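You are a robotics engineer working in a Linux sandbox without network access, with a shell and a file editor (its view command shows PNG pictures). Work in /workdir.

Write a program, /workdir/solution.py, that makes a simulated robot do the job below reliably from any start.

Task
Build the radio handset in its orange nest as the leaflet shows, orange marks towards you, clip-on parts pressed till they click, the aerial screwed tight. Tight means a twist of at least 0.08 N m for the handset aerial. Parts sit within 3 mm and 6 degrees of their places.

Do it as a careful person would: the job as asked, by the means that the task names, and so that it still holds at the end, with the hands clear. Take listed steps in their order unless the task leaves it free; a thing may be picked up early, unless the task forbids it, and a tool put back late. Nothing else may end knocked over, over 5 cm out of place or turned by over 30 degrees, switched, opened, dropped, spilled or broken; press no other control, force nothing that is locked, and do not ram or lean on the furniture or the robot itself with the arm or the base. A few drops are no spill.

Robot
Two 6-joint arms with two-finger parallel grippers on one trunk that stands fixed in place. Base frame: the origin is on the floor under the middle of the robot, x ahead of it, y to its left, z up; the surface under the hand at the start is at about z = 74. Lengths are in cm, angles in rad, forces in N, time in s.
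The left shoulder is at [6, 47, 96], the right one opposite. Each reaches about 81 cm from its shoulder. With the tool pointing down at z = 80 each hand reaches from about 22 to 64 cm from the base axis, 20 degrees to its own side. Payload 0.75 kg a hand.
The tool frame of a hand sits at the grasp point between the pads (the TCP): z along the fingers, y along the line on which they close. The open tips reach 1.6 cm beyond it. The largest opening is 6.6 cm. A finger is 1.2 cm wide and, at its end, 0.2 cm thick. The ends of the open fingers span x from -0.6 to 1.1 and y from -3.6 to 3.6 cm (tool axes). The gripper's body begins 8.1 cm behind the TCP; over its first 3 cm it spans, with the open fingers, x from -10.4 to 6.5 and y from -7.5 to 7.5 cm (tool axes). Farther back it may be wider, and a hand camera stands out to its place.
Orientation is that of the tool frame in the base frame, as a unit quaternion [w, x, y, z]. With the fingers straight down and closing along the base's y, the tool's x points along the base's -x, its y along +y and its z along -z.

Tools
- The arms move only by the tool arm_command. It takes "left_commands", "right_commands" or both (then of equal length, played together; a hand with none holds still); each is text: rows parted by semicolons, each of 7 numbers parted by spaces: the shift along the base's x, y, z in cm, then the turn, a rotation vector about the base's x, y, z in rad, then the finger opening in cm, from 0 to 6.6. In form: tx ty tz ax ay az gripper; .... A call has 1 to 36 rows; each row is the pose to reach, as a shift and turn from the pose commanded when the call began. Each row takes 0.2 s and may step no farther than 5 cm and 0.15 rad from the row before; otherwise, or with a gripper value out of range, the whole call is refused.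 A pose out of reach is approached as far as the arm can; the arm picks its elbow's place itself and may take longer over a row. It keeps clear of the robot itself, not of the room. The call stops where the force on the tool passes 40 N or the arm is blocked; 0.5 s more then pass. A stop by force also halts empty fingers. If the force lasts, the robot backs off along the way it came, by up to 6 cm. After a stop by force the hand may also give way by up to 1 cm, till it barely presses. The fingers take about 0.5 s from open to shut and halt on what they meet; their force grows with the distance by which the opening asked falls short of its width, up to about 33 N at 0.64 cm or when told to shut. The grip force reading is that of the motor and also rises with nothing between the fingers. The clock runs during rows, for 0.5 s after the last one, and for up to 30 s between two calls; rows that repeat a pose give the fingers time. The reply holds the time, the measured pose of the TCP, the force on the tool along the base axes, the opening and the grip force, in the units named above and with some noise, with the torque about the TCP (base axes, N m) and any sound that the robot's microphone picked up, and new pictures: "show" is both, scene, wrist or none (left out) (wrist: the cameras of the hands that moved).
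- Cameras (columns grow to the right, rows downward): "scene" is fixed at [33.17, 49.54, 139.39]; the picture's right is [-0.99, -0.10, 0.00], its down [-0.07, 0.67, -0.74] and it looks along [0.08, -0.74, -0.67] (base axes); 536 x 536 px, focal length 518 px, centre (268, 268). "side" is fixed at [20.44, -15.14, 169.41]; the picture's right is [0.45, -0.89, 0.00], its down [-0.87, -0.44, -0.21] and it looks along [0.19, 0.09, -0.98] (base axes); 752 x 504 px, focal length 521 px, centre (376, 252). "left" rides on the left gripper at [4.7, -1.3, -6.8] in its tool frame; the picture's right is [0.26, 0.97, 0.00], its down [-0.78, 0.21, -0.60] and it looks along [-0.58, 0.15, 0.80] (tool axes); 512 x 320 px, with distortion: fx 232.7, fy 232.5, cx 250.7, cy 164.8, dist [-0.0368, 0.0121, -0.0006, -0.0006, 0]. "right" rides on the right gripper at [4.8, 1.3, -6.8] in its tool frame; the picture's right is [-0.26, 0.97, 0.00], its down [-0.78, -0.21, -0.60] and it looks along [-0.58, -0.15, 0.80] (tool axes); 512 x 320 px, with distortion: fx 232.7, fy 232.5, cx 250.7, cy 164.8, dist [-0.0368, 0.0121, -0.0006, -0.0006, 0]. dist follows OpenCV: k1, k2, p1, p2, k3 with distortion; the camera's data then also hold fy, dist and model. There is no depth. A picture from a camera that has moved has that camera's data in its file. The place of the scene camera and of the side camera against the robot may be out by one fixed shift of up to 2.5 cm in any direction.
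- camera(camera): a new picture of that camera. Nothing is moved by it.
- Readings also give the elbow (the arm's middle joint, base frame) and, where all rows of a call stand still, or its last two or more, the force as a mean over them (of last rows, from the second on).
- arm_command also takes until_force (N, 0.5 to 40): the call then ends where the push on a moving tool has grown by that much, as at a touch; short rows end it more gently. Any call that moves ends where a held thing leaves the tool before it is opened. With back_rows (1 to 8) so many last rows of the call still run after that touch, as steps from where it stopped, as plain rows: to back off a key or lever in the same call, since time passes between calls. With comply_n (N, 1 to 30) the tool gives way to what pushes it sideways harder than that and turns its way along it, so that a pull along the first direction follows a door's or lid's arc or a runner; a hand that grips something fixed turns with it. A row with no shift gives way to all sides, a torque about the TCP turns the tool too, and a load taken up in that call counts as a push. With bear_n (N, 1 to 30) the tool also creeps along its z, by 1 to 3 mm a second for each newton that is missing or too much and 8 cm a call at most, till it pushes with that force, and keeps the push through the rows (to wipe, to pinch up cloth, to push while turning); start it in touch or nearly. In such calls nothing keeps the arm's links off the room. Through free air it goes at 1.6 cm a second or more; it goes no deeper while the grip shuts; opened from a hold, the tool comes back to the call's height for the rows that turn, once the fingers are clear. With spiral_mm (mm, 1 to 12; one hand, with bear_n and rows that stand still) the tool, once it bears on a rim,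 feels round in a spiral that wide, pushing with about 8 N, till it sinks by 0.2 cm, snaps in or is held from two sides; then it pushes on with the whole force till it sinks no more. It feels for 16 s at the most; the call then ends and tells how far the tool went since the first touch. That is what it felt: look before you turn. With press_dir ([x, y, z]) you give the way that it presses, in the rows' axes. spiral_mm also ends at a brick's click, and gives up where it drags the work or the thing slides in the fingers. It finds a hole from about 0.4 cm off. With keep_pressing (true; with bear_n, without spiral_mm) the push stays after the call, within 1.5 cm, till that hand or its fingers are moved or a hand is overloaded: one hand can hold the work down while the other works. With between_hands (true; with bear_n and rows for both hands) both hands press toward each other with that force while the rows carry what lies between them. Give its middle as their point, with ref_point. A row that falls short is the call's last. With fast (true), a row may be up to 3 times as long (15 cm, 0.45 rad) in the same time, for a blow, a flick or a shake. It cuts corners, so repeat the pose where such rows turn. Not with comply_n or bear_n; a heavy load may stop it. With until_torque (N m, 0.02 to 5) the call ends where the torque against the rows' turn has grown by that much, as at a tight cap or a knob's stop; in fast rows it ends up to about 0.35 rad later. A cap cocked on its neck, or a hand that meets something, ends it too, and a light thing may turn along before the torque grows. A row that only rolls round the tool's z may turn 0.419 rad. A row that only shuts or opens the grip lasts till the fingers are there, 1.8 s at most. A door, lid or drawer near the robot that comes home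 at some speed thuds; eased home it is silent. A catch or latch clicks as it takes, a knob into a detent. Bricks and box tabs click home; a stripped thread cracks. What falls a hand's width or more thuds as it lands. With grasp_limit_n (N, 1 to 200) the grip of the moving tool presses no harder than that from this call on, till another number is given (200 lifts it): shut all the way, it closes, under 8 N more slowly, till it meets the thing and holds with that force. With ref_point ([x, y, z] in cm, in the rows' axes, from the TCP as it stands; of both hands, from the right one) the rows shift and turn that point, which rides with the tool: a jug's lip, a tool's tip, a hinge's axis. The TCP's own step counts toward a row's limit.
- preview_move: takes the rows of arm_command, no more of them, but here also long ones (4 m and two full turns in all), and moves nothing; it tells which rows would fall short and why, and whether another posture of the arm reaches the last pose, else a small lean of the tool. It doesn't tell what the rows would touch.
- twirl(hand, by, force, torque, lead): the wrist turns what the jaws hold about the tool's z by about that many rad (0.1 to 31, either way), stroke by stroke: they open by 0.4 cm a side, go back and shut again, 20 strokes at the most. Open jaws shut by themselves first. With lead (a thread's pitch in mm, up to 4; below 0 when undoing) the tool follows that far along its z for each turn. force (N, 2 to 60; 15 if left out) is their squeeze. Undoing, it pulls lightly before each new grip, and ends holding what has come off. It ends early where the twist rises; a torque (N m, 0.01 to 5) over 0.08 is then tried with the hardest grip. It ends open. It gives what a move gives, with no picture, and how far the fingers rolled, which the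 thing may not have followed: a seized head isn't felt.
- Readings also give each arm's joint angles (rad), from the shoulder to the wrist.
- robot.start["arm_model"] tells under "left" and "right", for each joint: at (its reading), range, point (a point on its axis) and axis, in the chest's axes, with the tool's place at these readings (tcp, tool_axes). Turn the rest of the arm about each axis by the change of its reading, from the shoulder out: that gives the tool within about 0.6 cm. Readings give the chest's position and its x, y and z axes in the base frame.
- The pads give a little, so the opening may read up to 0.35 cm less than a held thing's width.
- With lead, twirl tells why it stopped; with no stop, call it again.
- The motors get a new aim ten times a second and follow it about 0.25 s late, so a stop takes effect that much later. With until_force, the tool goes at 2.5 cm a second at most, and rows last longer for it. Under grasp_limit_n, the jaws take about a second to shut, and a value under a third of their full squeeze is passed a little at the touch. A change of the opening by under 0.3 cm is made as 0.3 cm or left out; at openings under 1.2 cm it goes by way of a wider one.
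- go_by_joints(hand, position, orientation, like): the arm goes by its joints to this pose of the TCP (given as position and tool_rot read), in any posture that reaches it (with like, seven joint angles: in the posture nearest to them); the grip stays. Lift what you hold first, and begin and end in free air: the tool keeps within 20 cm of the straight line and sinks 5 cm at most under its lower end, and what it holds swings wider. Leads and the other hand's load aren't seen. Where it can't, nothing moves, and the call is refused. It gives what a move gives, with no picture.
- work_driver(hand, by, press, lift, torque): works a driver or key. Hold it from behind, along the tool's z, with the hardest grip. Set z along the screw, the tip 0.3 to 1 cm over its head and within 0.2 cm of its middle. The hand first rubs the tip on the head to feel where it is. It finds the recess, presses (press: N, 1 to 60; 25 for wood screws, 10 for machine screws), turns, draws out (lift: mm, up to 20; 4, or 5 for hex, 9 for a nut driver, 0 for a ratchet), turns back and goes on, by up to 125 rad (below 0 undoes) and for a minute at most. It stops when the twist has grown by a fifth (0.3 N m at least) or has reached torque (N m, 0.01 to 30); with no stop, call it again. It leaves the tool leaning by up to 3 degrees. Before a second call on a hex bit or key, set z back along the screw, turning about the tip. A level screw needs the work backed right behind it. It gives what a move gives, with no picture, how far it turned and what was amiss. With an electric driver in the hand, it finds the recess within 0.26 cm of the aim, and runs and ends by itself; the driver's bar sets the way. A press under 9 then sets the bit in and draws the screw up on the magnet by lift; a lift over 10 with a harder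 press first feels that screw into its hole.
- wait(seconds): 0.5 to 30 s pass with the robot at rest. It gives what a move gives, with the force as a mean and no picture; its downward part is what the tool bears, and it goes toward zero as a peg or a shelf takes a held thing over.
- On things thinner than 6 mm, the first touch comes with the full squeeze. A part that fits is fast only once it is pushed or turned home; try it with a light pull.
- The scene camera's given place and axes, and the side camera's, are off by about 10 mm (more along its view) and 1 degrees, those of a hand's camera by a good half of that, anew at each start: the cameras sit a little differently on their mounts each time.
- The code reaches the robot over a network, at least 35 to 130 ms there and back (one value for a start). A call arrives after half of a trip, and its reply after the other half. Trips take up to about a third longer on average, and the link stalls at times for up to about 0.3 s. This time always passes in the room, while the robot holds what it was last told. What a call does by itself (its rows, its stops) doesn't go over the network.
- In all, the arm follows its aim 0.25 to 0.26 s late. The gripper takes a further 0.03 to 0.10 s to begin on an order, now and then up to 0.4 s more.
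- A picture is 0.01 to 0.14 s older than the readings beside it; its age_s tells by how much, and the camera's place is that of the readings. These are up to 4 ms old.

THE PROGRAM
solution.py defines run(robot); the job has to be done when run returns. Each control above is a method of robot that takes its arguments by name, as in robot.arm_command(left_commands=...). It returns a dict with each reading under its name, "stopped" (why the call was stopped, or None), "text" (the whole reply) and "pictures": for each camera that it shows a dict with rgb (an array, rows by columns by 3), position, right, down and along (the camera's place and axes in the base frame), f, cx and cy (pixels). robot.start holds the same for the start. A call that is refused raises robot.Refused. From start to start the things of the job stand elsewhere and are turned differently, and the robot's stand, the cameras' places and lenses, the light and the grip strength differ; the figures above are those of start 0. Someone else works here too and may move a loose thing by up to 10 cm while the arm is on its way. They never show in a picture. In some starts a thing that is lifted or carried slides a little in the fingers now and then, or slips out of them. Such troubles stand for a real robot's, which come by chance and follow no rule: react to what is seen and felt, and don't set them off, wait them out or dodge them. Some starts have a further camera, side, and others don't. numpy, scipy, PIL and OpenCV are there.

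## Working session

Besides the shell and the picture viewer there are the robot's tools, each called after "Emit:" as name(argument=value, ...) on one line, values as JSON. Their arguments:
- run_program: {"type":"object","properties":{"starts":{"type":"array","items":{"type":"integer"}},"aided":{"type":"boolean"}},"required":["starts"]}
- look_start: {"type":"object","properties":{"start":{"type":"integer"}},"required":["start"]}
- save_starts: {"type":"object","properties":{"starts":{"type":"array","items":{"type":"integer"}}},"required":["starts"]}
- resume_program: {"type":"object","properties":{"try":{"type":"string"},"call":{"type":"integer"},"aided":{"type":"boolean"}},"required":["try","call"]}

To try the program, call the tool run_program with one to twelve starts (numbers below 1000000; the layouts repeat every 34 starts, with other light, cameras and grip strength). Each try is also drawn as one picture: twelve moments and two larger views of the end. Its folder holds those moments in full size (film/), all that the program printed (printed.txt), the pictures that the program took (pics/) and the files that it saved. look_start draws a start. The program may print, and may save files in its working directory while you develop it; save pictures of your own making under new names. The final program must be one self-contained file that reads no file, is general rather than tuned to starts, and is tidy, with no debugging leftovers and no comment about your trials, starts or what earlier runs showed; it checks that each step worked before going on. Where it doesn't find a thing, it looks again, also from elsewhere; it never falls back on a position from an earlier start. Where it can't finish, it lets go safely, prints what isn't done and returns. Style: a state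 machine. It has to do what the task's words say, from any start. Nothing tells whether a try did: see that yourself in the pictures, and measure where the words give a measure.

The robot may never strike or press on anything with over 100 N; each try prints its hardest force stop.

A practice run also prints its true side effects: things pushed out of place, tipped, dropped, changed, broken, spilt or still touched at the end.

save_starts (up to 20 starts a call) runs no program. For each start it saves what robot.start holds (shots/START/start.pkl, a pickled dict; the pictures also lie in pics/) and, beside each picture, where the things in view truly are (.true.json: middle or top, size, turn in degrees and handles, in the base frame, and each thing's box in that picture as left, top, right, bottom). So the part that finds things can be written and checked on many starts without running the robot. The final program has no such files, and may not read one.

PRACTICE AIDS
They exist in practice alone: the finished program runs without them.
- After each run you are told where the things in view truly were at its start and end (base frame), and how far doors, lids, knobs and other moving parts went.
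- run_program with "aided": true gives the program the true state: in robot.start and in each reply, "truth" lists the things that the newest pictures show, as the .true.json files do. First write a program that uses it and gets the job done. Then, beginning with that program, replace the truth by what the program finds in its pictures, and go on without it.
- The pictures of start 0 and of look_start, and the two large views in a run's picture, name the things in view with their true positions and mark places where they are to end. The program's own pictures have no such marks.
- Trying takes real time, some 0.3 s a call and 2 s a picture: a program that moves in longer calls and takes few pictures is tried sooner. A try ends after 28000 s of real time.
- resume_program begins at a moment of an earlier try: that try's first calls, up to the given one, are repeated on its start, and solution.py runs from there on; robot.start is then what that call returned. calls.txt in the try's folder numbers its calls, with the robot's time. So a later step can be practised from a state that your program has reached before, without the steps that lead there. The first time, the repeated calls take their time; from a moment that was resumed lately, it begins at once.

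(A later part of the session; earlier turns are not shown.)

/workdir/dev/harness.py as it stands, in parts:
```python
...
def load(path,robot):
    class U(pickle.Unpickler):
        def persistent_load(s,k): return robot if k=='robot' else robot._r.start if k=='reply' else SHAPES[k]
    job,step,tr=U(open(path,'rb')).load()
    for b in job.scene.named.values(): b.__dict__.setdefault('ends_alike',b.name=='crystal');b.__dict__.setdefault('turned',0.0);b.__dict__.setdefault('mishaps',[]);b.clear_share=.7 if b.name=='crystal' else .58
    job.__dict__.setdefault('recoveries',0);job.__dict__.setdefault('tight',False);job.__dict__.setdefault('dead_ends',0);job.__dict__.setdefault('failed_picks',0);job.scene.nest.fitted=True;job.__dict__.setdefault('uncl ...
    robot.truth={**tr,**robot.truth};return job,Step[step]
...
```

```bash
cd /workdir; for r in 040_start112 040_start87 040_start71 040_start72 039_start36 039_start40; do echo $r; grep -n -A14 "== INSERT battery" runs/$r/notes.txt | grep -E "peck|centred|seated" | tail -4;  grep -A8 -E "== VERIFY (case|battery)" runs/$r/notes.txt | grep truth; done; ls shots/0 shots/0/pics; python3 -c "
import json;d=json.load(open('shots/0/pics/000_scene.true.json'));print(json.dumps(d)[:1800])"
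```

```text
040_start112
160-   peck [0. 0.] [-0.08 -0.05  0.05] [-0.1  -0.08  0.02] [-8.1 -5.9  9.2] False 2.48
164-   seated off [-0.02  0.    0.    0.08 -0.02  0.12]
   truth [51.7, -3.1, 75.4] -90.0 0
   truth [51.7, -3.2, 75.8] -90.0 0
040_start87
146-   peck [0. 0.] [-0.08  0.1   0.03] [-0.06  0.08 -0.02] [ 0.7 -1.5  8.9] False 2.48
150-   seated off [-0.01  0.01 -0.01 -0.01 -0.01 -0.12]
   truth [46.7, 7.0, 75.4] -90.0 0
   truth [46.6, 6.9, 75.8] -91.0 0
040_start71
92-   peck [0. 0.] [-0.04  0.11  0.11] [-0.04  0.11  0.06] [ 7.3 -5.9  9.4] False 2.48
96-   seated off [-0.03 -0.   -0.   -0.07 -0.05  0.13]
   truth [51.7, 7.0, 75.4] -90.0 0
   truth [51.7, 7.0, 75.8] -90.0 0
040_start72
86-   peck [0. 0.] [0.03 0.04 0.14] [ 0.11  0.16 -0.01] [ 6.  -4.9  8. ] False 2.48
87-   centred [-0.02  0.16  0.02]
91-   seated off [ 0.01 -0.02  0.01 -0.08  0.06  0.05]
   truth [46.7, 7.0, 75.4] -90.0 0
   truth [46.7, 7.0, 75.8] -90.0 0
039_start36
111-   peck [0. 0.] [-0.09  0.04  0.13] [-0.07  0.04  0.07] [ 7.4 -5.3  8.5] False 2.48
115-   seated off [-0.01 -0.01 -0.   -0.04 -0.07  0.18]
   truth [51.7, 7.0, 75.4] -90.0 0
   truth [51.6, 7.1, 75.8] -90.0 0
039_start40
86-   peck [0. 0.] [0.   0.1  0.16] [-0.01  0.12  0.05] [-6.2  6.9  9.5] False 2.48
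90-   seated off [ 0.04  0.01 -0.02 -0.03  0.02  0.06]
   truth [46.6, 2.0, 75.4] -90.0 0
   truth [46.6, 2.0, 75.8] -90.0 0
shots/0:
pics
start.pkl

shots/0/pics:
000_left.json
000_left.png
000_left.true.json
000_right.json
000_right.png
000_right.true.json
000_scene.json
000_scene.png
000_scene.true.json
000_side.json
000_side.png
000_side.true.json
{"time_s": 0.0, "things": [{"name": "handset case", "centre": [30.7, 0.3, 74.8], "size": [14.0, 5.8, 1.6], "yaw": 110.0, "tilt": 0, "foot_top_z": [74.0, 75.6], "box": [285, 345, 352, 433]}, {"name": "nine-volt battery", "centre": [33.4, -27.4, 74.8], "size": [4.8, 2.6, 1.7], "yaw": -62.0, "tilt": 0, "foot_top_z": [74.0, 75.7], "box": [296, 253, 318, 276]}, {"name": "circuit board", "centre": [47.2, 9.4, 74.8], "size": [12.8, 4.6, 1.6], "yaw": -2.0, "tilt": 0, "foot_top_z": [74.0, 75.6], "box": [144, 407, 243, 453]}, {"name": "radio crystal", "centre": [36.9, -21.5, 74.4], "size": [1.3, 0.8, 1.4], "yaw": -35.0, "tilt": 90, "foot_top_z": [74.0, 74.8], "box": [281, 280, 291, 289]}, {"name": "green power button", "centre": [49.6, -1.3, 74.6], "size": [1.2, 1.2, 2.5], "yaw": 178.0, "tilt": 90, "foot_top_z": [74.0, 75.2], "box": [185, 360, 203, 372]}, {"name": "blue stick unit", "centre": [40.7, -6.4, 75.3], "size": [2.6, 2.6, 3.2], "yaw": 171.0, "tilt": 90, "foot_top_z": [74.0, 76.6], "box": [244, 331, 265, 354]}, {"name": "yellow stick unit", "centre": [32.5, -19.4, 75.3], "size": [2.6, 2.6, 3.2], "yaw": 66.0, "tilt": 90, "foot_top_z": [74.0, 76.6], "box": [304, 279, 321, 298]}, {"name": "handset cover", "centre": [48.4, -31.8, 76.0], "size": [14.0, 5.8, 4.0], "yaw": -82.0, "tilt": 0, "foot_top_z": [74.0, 78.0], "box": [215, 213, 247, 270]}, {"name": "handset aerial", "centre": [55.6, -26.6, 78.5], "size": [2.0, 2.0, 9.0], "yaw":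 -104.0, "tilt": 0, "foot_top_z": [74.0, 83.0], "box": [185, 222, 196, 264]}, {"name": "red lamp lens", "centre": [32.8, -9.7, 74.7], "size": [1.2, 1.2, 1.4], "yaw": 89.0, "tilt": 0, "foot_top_z": [74.0, 75.3], "box": [301, 330, 309, 340]}, {"name": "blue thumb cap", "centre": [40.2, -26.5, 74.7], "size": [1.8, 1.8, 1.4], "yaw": 28.0, "tilt": 0, "fo
```

View /workdir/runs/040_start112/film.png

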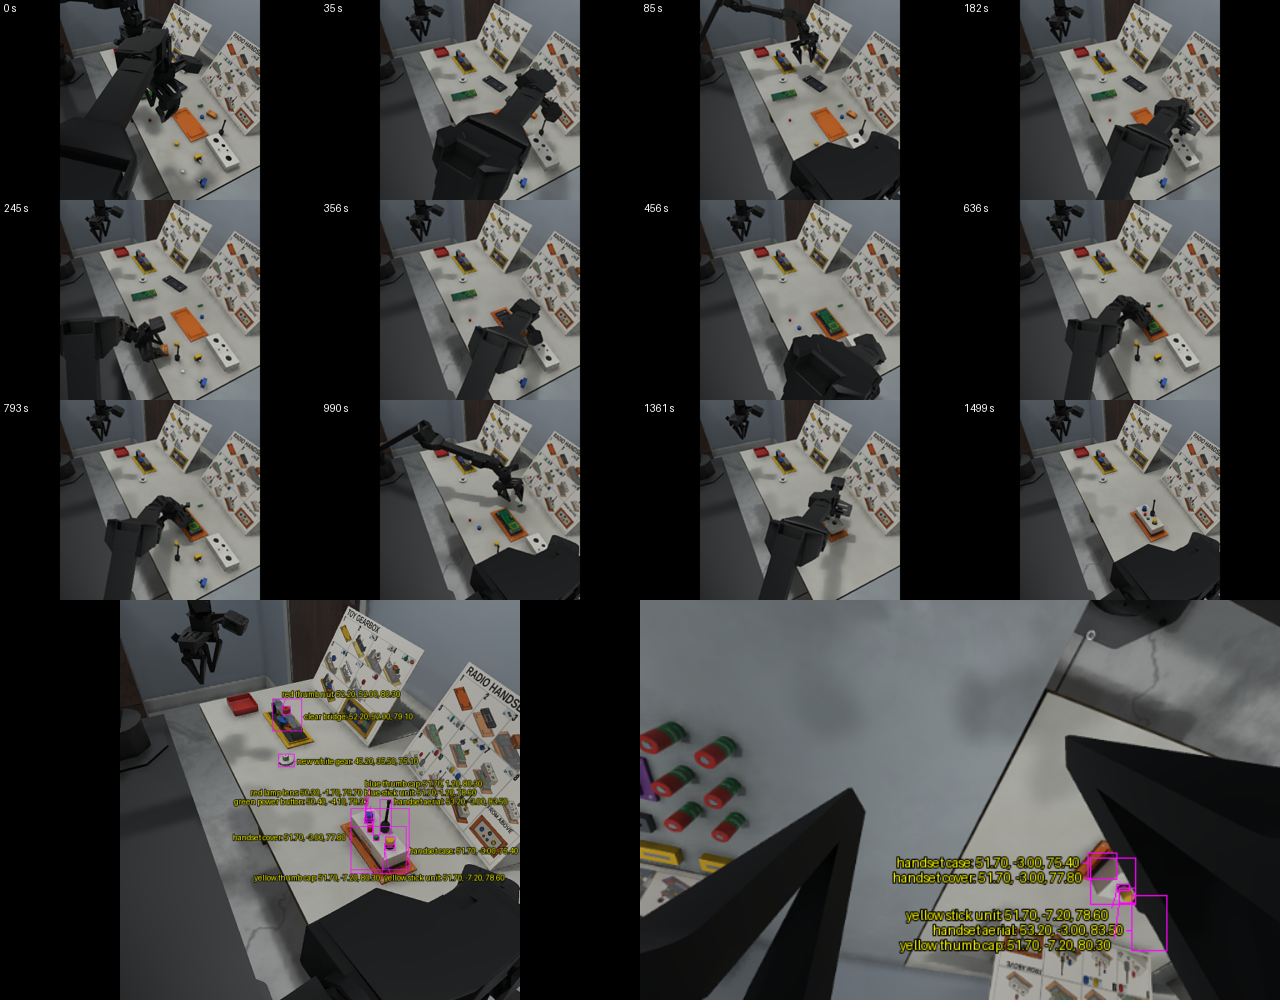

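```bash
cd /workdir; cat dev/ck.py; cat > dev/bt.py <<'P'
import sys,glob,re,pickle
from ck import *
for run in sys.argv[1:]:
    print(run);last=None
    for f in sorted(glob.glob(f'/workdir/runs/{run}/ck_*.pkl'),key=lambda f:int(re.findall(r'ck_(\d+)',f)[0])):
        class U(pickle.Unpickler):
            def persistent_load(s,k): return None
        job,step,tr=U(open(f,'rb')).load()
        if 'battery' in tr and 'case' in tr:
            cur=(tuple(tr['case']['centre']),tr['case']['yaw'],tuple(tr['battery']['centre']),tr['battery']['yaw'],tr['battery']['tilt'])
            if cur!=last: print('  ',re.findall(r'ck_(\d+)',f)[0],step,job.part and job.part.name,cur)
            last=cur
P
cd dev; OPENBLAS_NUM_THREADS=1 python3 bt.py 040_start72 040_start112 040_start87 040_start71 039_start36 039_start40
```

```text
from harness import *
class FR:
    Refused=ValueError
    def __init__(s,run): s.start=pickle.load(open(f'/workdir/runs/{run}/start.pkl','rb'))
def ck(run,call):
    r=Tap(FR(run));r.truth={};return load(f'/workdir/runs/{run}/ck_{call}.pkl',r)[0]
lib.note=print
040_start72
   0 SURVEY None ((34.5, 4.0, 74.8), -101.0, (39.6, -6.9, 74.8), -1.0, 0)
   27 INSERT case ((34.4, 3.9, 76.3), -101.0, (39.6, -6.9, 74.8), -1.0, 0)
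   31 RELEASE case ((46.7, 7.0, 75.4), -90.0, (39.6, -6.9, 74.8), -1.0, 0)
   42 INSERT battery ((46.7, 7.0, 75.4), -90.0, (39.5, -6.9, 76.3), 0.0, 0)
   49 RELEASE battery ((46.7, 7.0, 75.4), -90.0, (46.7, 7.0, 75.9), -91.0, 2)
   52 LOCATE board ((46.7, 7.0, 75.4), -90.0, (46.7, 7.0, 75.8), -90.0, 0)
   91 RELEASE crystal ((46.7, 7.1, 75.4), -90.0, (46.7, 7.0, 75.8), -90.0, 0)
   105 RELEASE button ((46.6, 6.9, 75.4), -90.0, (46.7, 6.9, 75.8), -90.0, 0)
   120 RELEASE blue stick ((46.6, 7.1, 75.4), -90.0, (46.6, 7.0, 75.8), -90.0, 0)
   123 LOCATE yellow stick ((46.7, 7.1, 75.4), -90.0, (46.6, 7.1, 75.8), -90.0, 0)
   153 RELEASE yellow stick ((46.6, 6.9, 75.4), -90.0, (46.6, 6.9, 75.8), -90.0, 0)
   156 PRESS yellow stick ((46.6, 7.0, 75.4), -90.0, (46.6, 6.9, 75.8), -90.0, 0)
   189 RELEASE cover ((46.7, 7.0, 75.4), -90.0, (46.6, 7.0, 75.8), -90.0, 0)
   192 LOCATE aerial ((46.6, 7.1, 75.4), -90.0, (46.6, 7.0, 75.8), -90.0, 0)
   202 RELEASE aerial ((46.6, 7.0, 75.4), -90.0, (46.6, 6.9, 75.9), -90.0, 0)
   205 LOCATE aerial ((46.7, 7.0, 75.4), -90.0, (46.7, 6.9, 75.8), -90.0, 0)
   258 RELEASE aerial ((46.7, 7.0, 75.4), -91.0, (46.7, 6.7, 75.8), -91.0, 0)
   261 LOCATE lens ((46.7, 7.0, 75.4), -90.0, (46.7, 6.7, 75.8), -91.0, 0)
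   272 RELEASE lens ((46.6, 7.1, 75.4), -90.0, (46.6, 6.8, 75.8), -90.0, 0)
   290 RELEASE blue cap ((46.6, 6.9, 75.4), -90.0, (46.6, 6.6, 75.8), -90.0, 0)
   293 LOCATE yellow cap ((46.7, 6.9, 75.4), -90.0, (46.6, 6.6, 75.8), -90.0, 0)
   294 PICK yellow cap ((46.8, 6.9, 75.4), -90.0, (46.8, 6.6, 75.8), -90.0, 0)
   305 RELEASE yellow cap ((46.6, 6.9, 75.4), -90.0, (46.6, 6.6, 75.8), -90.0, 0)
040_start112
   0 SURVEY None ((59.8, 24.8, 74.8), 105.0, (64.0, -3.5, 74.8), 112.0, 0)
   40 LAY battery ((59.8, 24.8, 74.8), 105.0, (64.2, -3.5, 76.0), 117.0, 1)
   45 LOCATE blue cap ((59.8, 24.8, 74.8), 105.0, (35.9, -11.1, 74.8), 69.0, 0)
   63 LAY case ((60.0, 24.8, 76.1), 104.0, (35.9, -11.1, 74.8), 69.0, 0)
   68 PICK case ((43.0, 8.9, 74.8), -105.0, (35.9, -11.1, 74.8), 69.0, 0)
   74 INSERT case ((43.0, 8.9, 75.9), -105.0, (35.9, -11.1, 74.8), 69.0, 0)
   78 RELEASE case ((51.6, -3.1, 75.4), -90.0, (35.9, -11.1, 74.8), 69.0, 0)
   81 PICK battery ((51.7, -3.1, 75.4), -90.0, (35.9, -11.1, 74.8), 69.0, 0)
   86 INSERT battery ((51.7, -3.1, 75.4), -90.0, (35.8, -11.2, 76.4), 69.0, 0)
   89 RELEASE battery ((51.6, -3.0, 75.4), -90.0, (51.6, -3.2, 75.8), -90.0, 0)
   92 LOCATE board ((51.7, -3.0, 75.4), -90.0, (51.7, -3.2, 75.8), -90.0, 0)
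   145 TURN_OVER crystal ((51.6, -3.1, 75.4), -90.0, (51.6, -3.2, 75.8), -90.0, 0)
   209 TURN_OVER crystal ((51.8, -3.1, 75.4), -90.0, (51.7, -3.2, 75.8), -90.0, 0)
   215 PICK crystal ((51.7, -3.1, 75.4), -90.0, (51.7, -3.2, 75.8), -90.0, 0)
   303 RECOVER crystal ((51.6, -3.0, 75.4), -90.0, (51.6, -3.3, 75.8), -90.0, 0)
   309 LOCATE crystal ((51.6, -3.1, 75.4), -90.0, (51.6, -3.3, 75.8), -90.0, 0)
   325 TURN_OVER crystal ((51.6, -3.1, 75.4), -90.0, (51.6, -3.4, 75.8), -90.0, 0)
   331 PICK crystal ((51.7, -3.1, 75.4), -90.0, (51.6, -3.4, 75.8), -90.0, 0)
   341 RELEASE crystal ((51.7, -3.0, 75.4), -90.0, (51.7, -3.4, 75.8), -90.0, 0)
   369 RELEASE button ((51.6, -2.9, 75.4), -90.0, (51.7, -3.3, 75.8), -90.0, 0)
   372 LOCATE blue stick ((51.7, -3.0, 75.4), -90.0, (51.7, -3.3, 75.8), -90.0, 0)
   383 RELEASE blue stick ((51.7, -2.9, 75.4), -90.0, (51.8, -3.2, 75.8), -90.0, 0)
   398 RELEASE yellow stick ((51.7, -3.0, 75.4), -90.0, (51.8, -3.2, 75.8), -90.0, 0)
   401 LOCATE cover ((51.7, -2.9, 75.4), -90.0, (51.8, -3.2, 75.8), -90.0, 0)
   414 RELEASE cover ((51.7, -3.1, 75.4), -90.0, (51.7, -3.4, 75.8), -90.0, 0)
   417 PICK aerial ((51.7, -3.0, 75.4), -90.0, (51.7, -3.4, 75.8), -90.0, 0)
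   425 RELEASE aerial ((51.6, -3.1, 75.4), -90.0, (51.7, -3.4, 75.8), -90.0, 0)
   428 LOCATE aerial ((51.7, -3.0, 75.4), -90.0, (51.7, -3.4, 75.8), -90.0, 0)
   433 SCREW aerial ((51.7, -3.0, 75.4), -90.0, (51.8, -3.3, 75.9), -90.0, 0)
   485 RELEASE aerial ((51.8, -2.9, 75.4), -90.0, (51.8, -3.3, 75.8), -90.0, 0)
   501 RELEASE lens ((51.7, -3.0, 75.4), -90.0, (51.7, -3.3, 75.8), -90.0, 0)
   504 PICK blue cap ((51.8, -3.1, 75.4), -90.0, (51.8, -3.4, 75.8), -90.0, 0)
   515 RELEASE blue cap ((51.6, -2.9, 75.4), -90.0, (51.7, -3.3, 75.8), -90.0, 0)
   529 RELEASE yellow cap ((51.6, -3.1, 75.4), -90.0, (51.7, -3.4, 75.8), -90.0, 0)
   532 REVIEW yellow cap ((51.7, -3.0, 75.4), -90.0, (51.7, -3.3, 75.8), -90.0, 0)
040_start87
   0 SURVEY None ((33.5, 4.8, 74.8), -89.0, (44.4, -12.2, 74.8), 25.0, 0)
   29 INSERT case ((33.4, 4.9, 76.2), -90.0, (44.4, -12.2, 74.8), 25.0, 0)
   33 RELEASE case ((46.6, 7.1, 75.4), -90.0, (44.4, -12.2, 74.8), 25.0, 0)
   36 LOCATE battery ((46.7, 7.0, 75.4), -90.0, (44.4, -12.2, 74.8), 25.0, 0)
   37 SEARCH battery ((46.7, 7.0, 75.4), -90.0, (37.5, -5.1, 74.8), 36.0, 0)
   48 INSERT battery ((46.7, 7.0, 75.4), -90.0, (37.3, -5.4, 76.4), 36.0, 0)
   51 RECOVER battery ((46.7, 6.9, 75.4), -90.0, (46.4, 6.5, 76.2), -89.0, 3)
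   58 LOCATE battery ((46.7, 6.9, 75.4), -90.0, (33.9, 11.0, 74.8), -179.0, 0)
   66 RECOVER battery ((46.7, 6.9, 75.4), -90.0, (33.7, 11.2, 74.8), -179.0, 0)
   75 INSERT battery ((46.7, 6.9, 75.4), -90.0, (33.8, 11.2, 76.3), -179.0, 0)
   78 RELEASE battery ((46.6, 7.0, 75.4), -90.0, (46.6, 7.0, 75.8), -91.0, 0)
   81 LOCATE board ((46.6, 7.0, 75.4), -90.0, (46.6, 6.9, 75.8), -91.0, 0)
   93 RELEASE board ((46.6, 7.0, 75.4), -90.0, (46.6, 7.0, 75.8), -91.0, 0)
   134 PICK crystal ((46.7, 7.1, 75.4), -90.0, (46.6, 7.1, 75.8), -91.0, 0)
   143 RELEASE crystal ((46.8, 7.0, 75.4), -90.0, (46.7, 7.0, 75.8), -91.0, 0)
   158 RELEASE button ((46.6, 7.0, 75.4), -90.0, (46.6, 7.0, 75.8), -91.0, 0)
   185 RELEASE blue stick ((46.6, 7.1, 75.4), -90.0, (46.6, 7.1, 75.8), -90.0, 0)
   211 RELEASE yellow stick ((46.7, 7.1, 75.4), -90.0, (46.8, 7.0, 75.8), -90.0, 0)
   214 REVIEW yellow stick ((46.7, 7.1, 75.4), -90.0, (46.7, 7.0, 75.8), -90.0, 0)
   223 PRESS_AGAIN yellow stick ((46.6, 7.0, 75.4), -90.0, (46.7, 6.9, 75.8), -90.0, 0)
   260 RELEASE cover ((46.6, 7.1, 75.4), -90.0, (46.7, 7.1, 75.8), -90.0, 0)
   263 LOCATE aerial ((46.6, 7.1, 75.4), -90.0, (46.7, 7.0, 75.8), -90.0, 0)
   277 RELEASE aerial ((46.7, 7.0, 75.4), -90.0, (46.7, 6.9, 75.8), -90.0, 0)
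   280 LOCATE aerial ((46.7, 7.0, 75.4), -90.0, (46.7, 7.0, 75.8), -90.0, 0)
   287 SCREW aerial ((46.7, 7.1, 75.4), -90.0, (46.7, 7.0, 75.8), -90.0, 0)
   337 RELEASE aerial ((46.7, 7.1, 75.4), -89.0, (46.7, 6.8, 75.8), -90.0, 0)
   341 LOCATE lens ((46.7, 7.1, 75.4), -90.0, (46.7, 6.8, 75.8), -90.0, 0)
   354 RELEASE lens ((46.6, 7.1, 75.4), -90.0, (46.6, 6.9, 75.8), -90.0, 0)
   374 LOCATE yellow cap ((46.7, 7.1, 75.4), -90.0, (46.8, 6.9, 75.8), -90.0, 0)
   387 RELEASE yellow cap ((46.7, 7.1, 75.4), -90.0, (46.7, 6.9, 75.8), -91.0, 0)
   390 REVIEW yellow cap ((46.7, 7.1, 75.4), -90.0, (46.7, 6.9, 75.8), -90.0, 0)
040_start71
   0 SURVEY None ((39.7, 2.6, 74.8), 30.0, (42.4, 14.7, 74.8), -24.0, 0)
   27 INSERT case ((39.9, 2.2, 76.3), 30.0, (42.4, 14.7, 74.8), -24.0, 0)
   32 RELEASE case ((51.7, 7.0, 75.4), -90.0, (42.4, 14.7, 74.8), -24.0, 0)
   43 INSERT battery ((51.7, 7.0, 75.4), -90.0, (42.4, 14.6, 76.2), -24.0, 0)
   47 RELEASE battery ((51.7, 7.1, 75.4), -90.0, (51.6, 7.1, 75.8), -90.0, 1)
   50 LOCATE board ((51.7, 7.0, 75.4), -90.0, (51.7, 7.0, 75.8), -90.0, 0)
   68 RELEASE board ((51.6, 7.0, 75.4), -90.0, (51.6, 7.1, 75.8), -90.0, 0)
   71 LOCATE crystal ((51.7, 7.0, 75.4), -90.0, (51.6, 7.1, 75.8), -90.0, 0)
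   110 RELEASE crystal ((51.6, 7.0, 75.4), -90.0, (51.6, 7.1, 75.8), -90.0, 0)
   113 LOCATE button ((51.7, 7.0, 75.4), -90.0, (51.7, 7.0, 75.8), -90.0, 0)
   123 RELEASE button ((51.7, 7.0, 75.4), -90.0, (51.6, 7.0, 75.8), -90.0, 0)
   162 RELEASE blue stick ((51.7, 7.1, 75.4), -90.0, (51.7, 6.9, 75.8), -90.0, 0)
   165 LOCATE yellow stick ((51.6, 7.1, 75.4), -90.0, (51.7, 6.9, 75.8), -90.0, 0)
   179 RELEASE yellow stick ((51.6, 7.0, 75.4), -90.0, (51.7, 6.8, 75.8), -90.0, 0)
   182 PICK cover ((51.7, 7.0, 75.4), -90.0, (51.7, 6.9, 75.8), -90.0, 0)
   197 RELEASE cover ((51.6, 7.1, 75.4), -90.0, (51.7, 6.9, 75.8), -90.0, 0)
   212 RELEASE aerial ((51.6, 6.9, 75.4), -90.0, (51.7, 6.7, 75.9), -90.0, 1)
   215 LOCATE aerial ((51.6, 6.9, 75.4), -90.0, (51.7, 6.7, 75.8), -90.0, 0)
   221 SCREW aerial ((51.6, 6.9, 75.4), -90.0, (51.7, 6.7, 75.9), -90.0, 0)
   271 RELEASE aerial ((51.7, 7.0, 75.4), -91.0, (51.7, 6.8, 75.8), -91.0, 0)
   275 LOCATE lens ((51.6, 7.0, 75.4), -90.0, (51.7, 6.7, 75.8), -90.0, 0)
   285 RELEASE lens ((51.6, 7.0, 75.4), -90.0, (51.7, 6.8, 75.8), -90.0, 0)
   288 LOCATE blue cap ((51.6, 6.9, 75.4), -90.0, (51.7, 6.7, 75.8), -90.0, 0)
   299 RELEASE blue cap ((51.6, 7.1, 75.4), -90.0, (51.7, 6.9, 75.8), -90.0, 0)
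   314 RELEASE yellow cap ((51.6, 6.9, 75.4), -90.0, (51.7, 6.7, 75.8), -90.0, 0)
039_start36
   0 SURVEY None ((40.4, 9.6, 74.8), -109.0, (42.8, -10.2, 74.8), 127.0, 0)
   22 RECOVER case ((35.2, 7.7, 74.8), -109.0, (42.8, -10.2, 74.8), 127.0, 0)
   29 INSERT case ((35.3, 7.6, 76.1), -110.0, (42.8, -10.2, 74.8), 127.0, 0)
   33 RELEASE case ((51.7, 7.1, 75.4), -90.0, (42.8, -10.2, 74.8), 127.0, 0)
   36 LOCATE battery ((51.7, 7.0, 75.4), -90.0, (42.8, -10.2, 74.8), 127.0, 0)
   43 LAY battery ((51.7, 7.0, 75.4), -90.0, (42.7, -10.4, 76.0), 127.0, 1)
   48 PICK battery ((51.7, 7.0, 75.4), -90.0, (38.3, 4.0, 74.8), -120.0, 0)
   54 INSERT battery ((51.7, 7.0, 75.4), -90.0, (38.1, 4.1, 76.0), -120.0, 0)
   57 RELEASE battery ((51.6, 7.1, 75.4), -90.0, (51.6, 7.1, 75.8), -90.0, 0)
   76 LOCATE crystal ((51.7, 7.0, 75.4), -90.0, (51.6, 7.1, 75.8), -90.0, 0)
   116 RELEASE crystal ((51.6, 7.1, 75.4), -90.0, (51.6, 7.0, 75.8), -90.0, 0)
   132 RELEASE button ((51.6, 6.9, 75.4), -90.0, (51.6, 6.9, 75.8), -90.0, 0)
   135 LOCATE blue stick ((51.7, 7.0, 75.4), -90.0, (51.6, 7.0, 75.8), -90.0, 0)
   147 RELEASE blue stick ((51.6, 7.1, 75.4), -90.0, (51.6, 7.1, 75.8), -90.0, 0)
   162 RELEASE yellow stick ((51.6, 6.9, 75.4), -90.0, (51.6, 7.0, 75.8), -90.0, 0)
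   182 RELEASE cover ((51.6, 7.1, 75.4), -90.0, (51.6, 7.1, 75.8), -90.0, 0)
   203 SCREW aerial ((51.6, 6.9, 75.4), -90.0, (51.6, 6.9, 75.8), -90.0, 0)
   250 RECOVER aerial ((51.8, 7.1, 75.4), -90.0, (51.8, 7.0, 75.8), -90.0, 0)
   255 LOCATE aerial ((51.8, 7.0, 75.4), -90.0, (51.8, 6.9, 75.8), -90.0, 0)
   270 LOCATE lens ((51.7, 7.0, 75.4), -90.0, (51.7, 6.9, 75.8), -90.0, 0)
   284 RELEASE lens ((51.6, 7.1, 75.4), -90.0, (51.7, 6.9, 75.8), -90.0, 0)
   329 REVIEW yellow cap ((51.6, 7.0, 75.4), -90.0, (51.7, 6.9, 75.8), -90.0, 0)
   330 FINISH yellow cap ((51.8, 7.0, 75.4), -90.0, (51.8, 6.9, 75.8), -90.0, 0)
039_start40
   0 SURVEY None ((36.9, 3.3, 74.8), -89.0, (27.7, 5.4, 74.8), -79.0, 0)
   28 INSERT case ((37.1, 3.4, 76.1), -89.0, (27.7, 5.4, 74.8), -79.0, 0)
   32 RELEASE case ((46.7, 2.0, 75.4), -90.0, (27.7, 5.4, 74.8), -79.0, 0)
   35 LOCATE battery ((46.6, 2.0, 75.4), -90.0, (27.7, 5.4, 74.8), -79.0, 0)
   41 INSERT battery ((46.6, 2.0, 75.4), -90.0, (27.7, 5.1, 76.4), -79.0, 0)
   44 RELEASE battery ((46.6, 2.1, 75.4), -90.0, (46.6, 2.1, 75.8), -90.0, 0)
   47 LOCATE board ((46.6, 2.1, 75.4), -90.0, (46.6, 2.0, 75.8), -90.0, 0)
   59 RELEASE board ((46.6, 2.1, 75.4), -90.0, (46.6, 2.1, 75.8), -90.0, 0)
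   87 TURN_OVER crystal ((46.6, 2.0, 75.4), -90.0, (46.6, 2.0, 75.8), -90.0, 0)
   93 PICK crystal ((46.6, 1.9, 75.4), -90.0, (46.6, 1.9, 75.8), -90.0, 0)
   118 TURN_OVER crystal ((46.6, 2.1, 75.4), -90.0, (46.6, 2.1, 75.8), -90.0, 0)
   135 RELEASE crystal ((46.7, 1.9, 75.4), -90.0, (46.7, 2.0, 75.8), -90.0, 0)
   138 LOCATE button ((46.8, 1.9, 75.4), -90.0, (46.7, 1.9, 75.8), -90.0, 0)
   164 RELEASE button ((46.6, 1.9, 75.4), -90.0, (46.6, 1.9, 75.8), -90.0, 0)
   190 RELEASE blue stick ((46.6, 2.0, 75.4), -90.0, (46.6, 2.0, 75.8), -90.0, 0)
   193 LOCATE yellow stick ((46.7, 2.0, 75.4), -90.0, (46.6, 2.0, 75.8), -90.0, 0)
   218 RELEASE yellow stick ((46.6, 2.0, 75.4), -90.0, (46.6, 2.1, 75.8), -90.0, 0)
   221 LOCATE cover ((46.8, 2.1, 75.4), -90.0, (46.7, 2.1, 75.8), -90.0, 0)
   248 RELEASE cover ((46.6, 2.1, 75.4), -90.0, (46.6, 2.1, 75.8), -90.0, 0)
   251 LOCATE aerial ((46.7, 2.0, 75.4), -90.0, (46.7, 2.0, 75.8), -90.0, 0)
   261 SCREW aerial ((46.6, 1.9, 75.4), -90.0, (46.6, 2.0, 75.8), -90.0, 0)
   296 RELEASE aerial ((46.7, 2.0, 75.4), -90.0, (46.7, 1.9, 75.9), -89.0, 0)
   300 LOCATE lens ((46.7, 2.0, 75.4), -90.0, (46.7, 1.9, 75.8), -90.0, 0)
   311 RELEASE lens ((46.6, 2.0, 75.4), -90.0, (46.6, 1.9, 75.8), -90.0, 0)
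   314 LOCATE blue cap ((46.7, 2.0, 75.4), -90.0, (46.7, 1.9, 75.8), -90.0, 0)
   324 RELEASE blue cap ((46.6, 2.1, 75.4), -90.0, (46.6, 2.0, 75.8), -90.0, 0)
   327 LOCATE yellow cap ((46.6, 2.1, 75.4), -90.0, (46.6, 1.9, 75.8), -90.0, 0)
   340 RELEASE yellow cap ((46.6, 1.9, 75.4), -90.0, (46.6, 1.8, 75.8), -90.0, 0)
   343 REVIEW yellow cap ((46.7, 2.0, 75.4), -90.0, (46.6, 1.9, 75.8), -90.0, 0)
```

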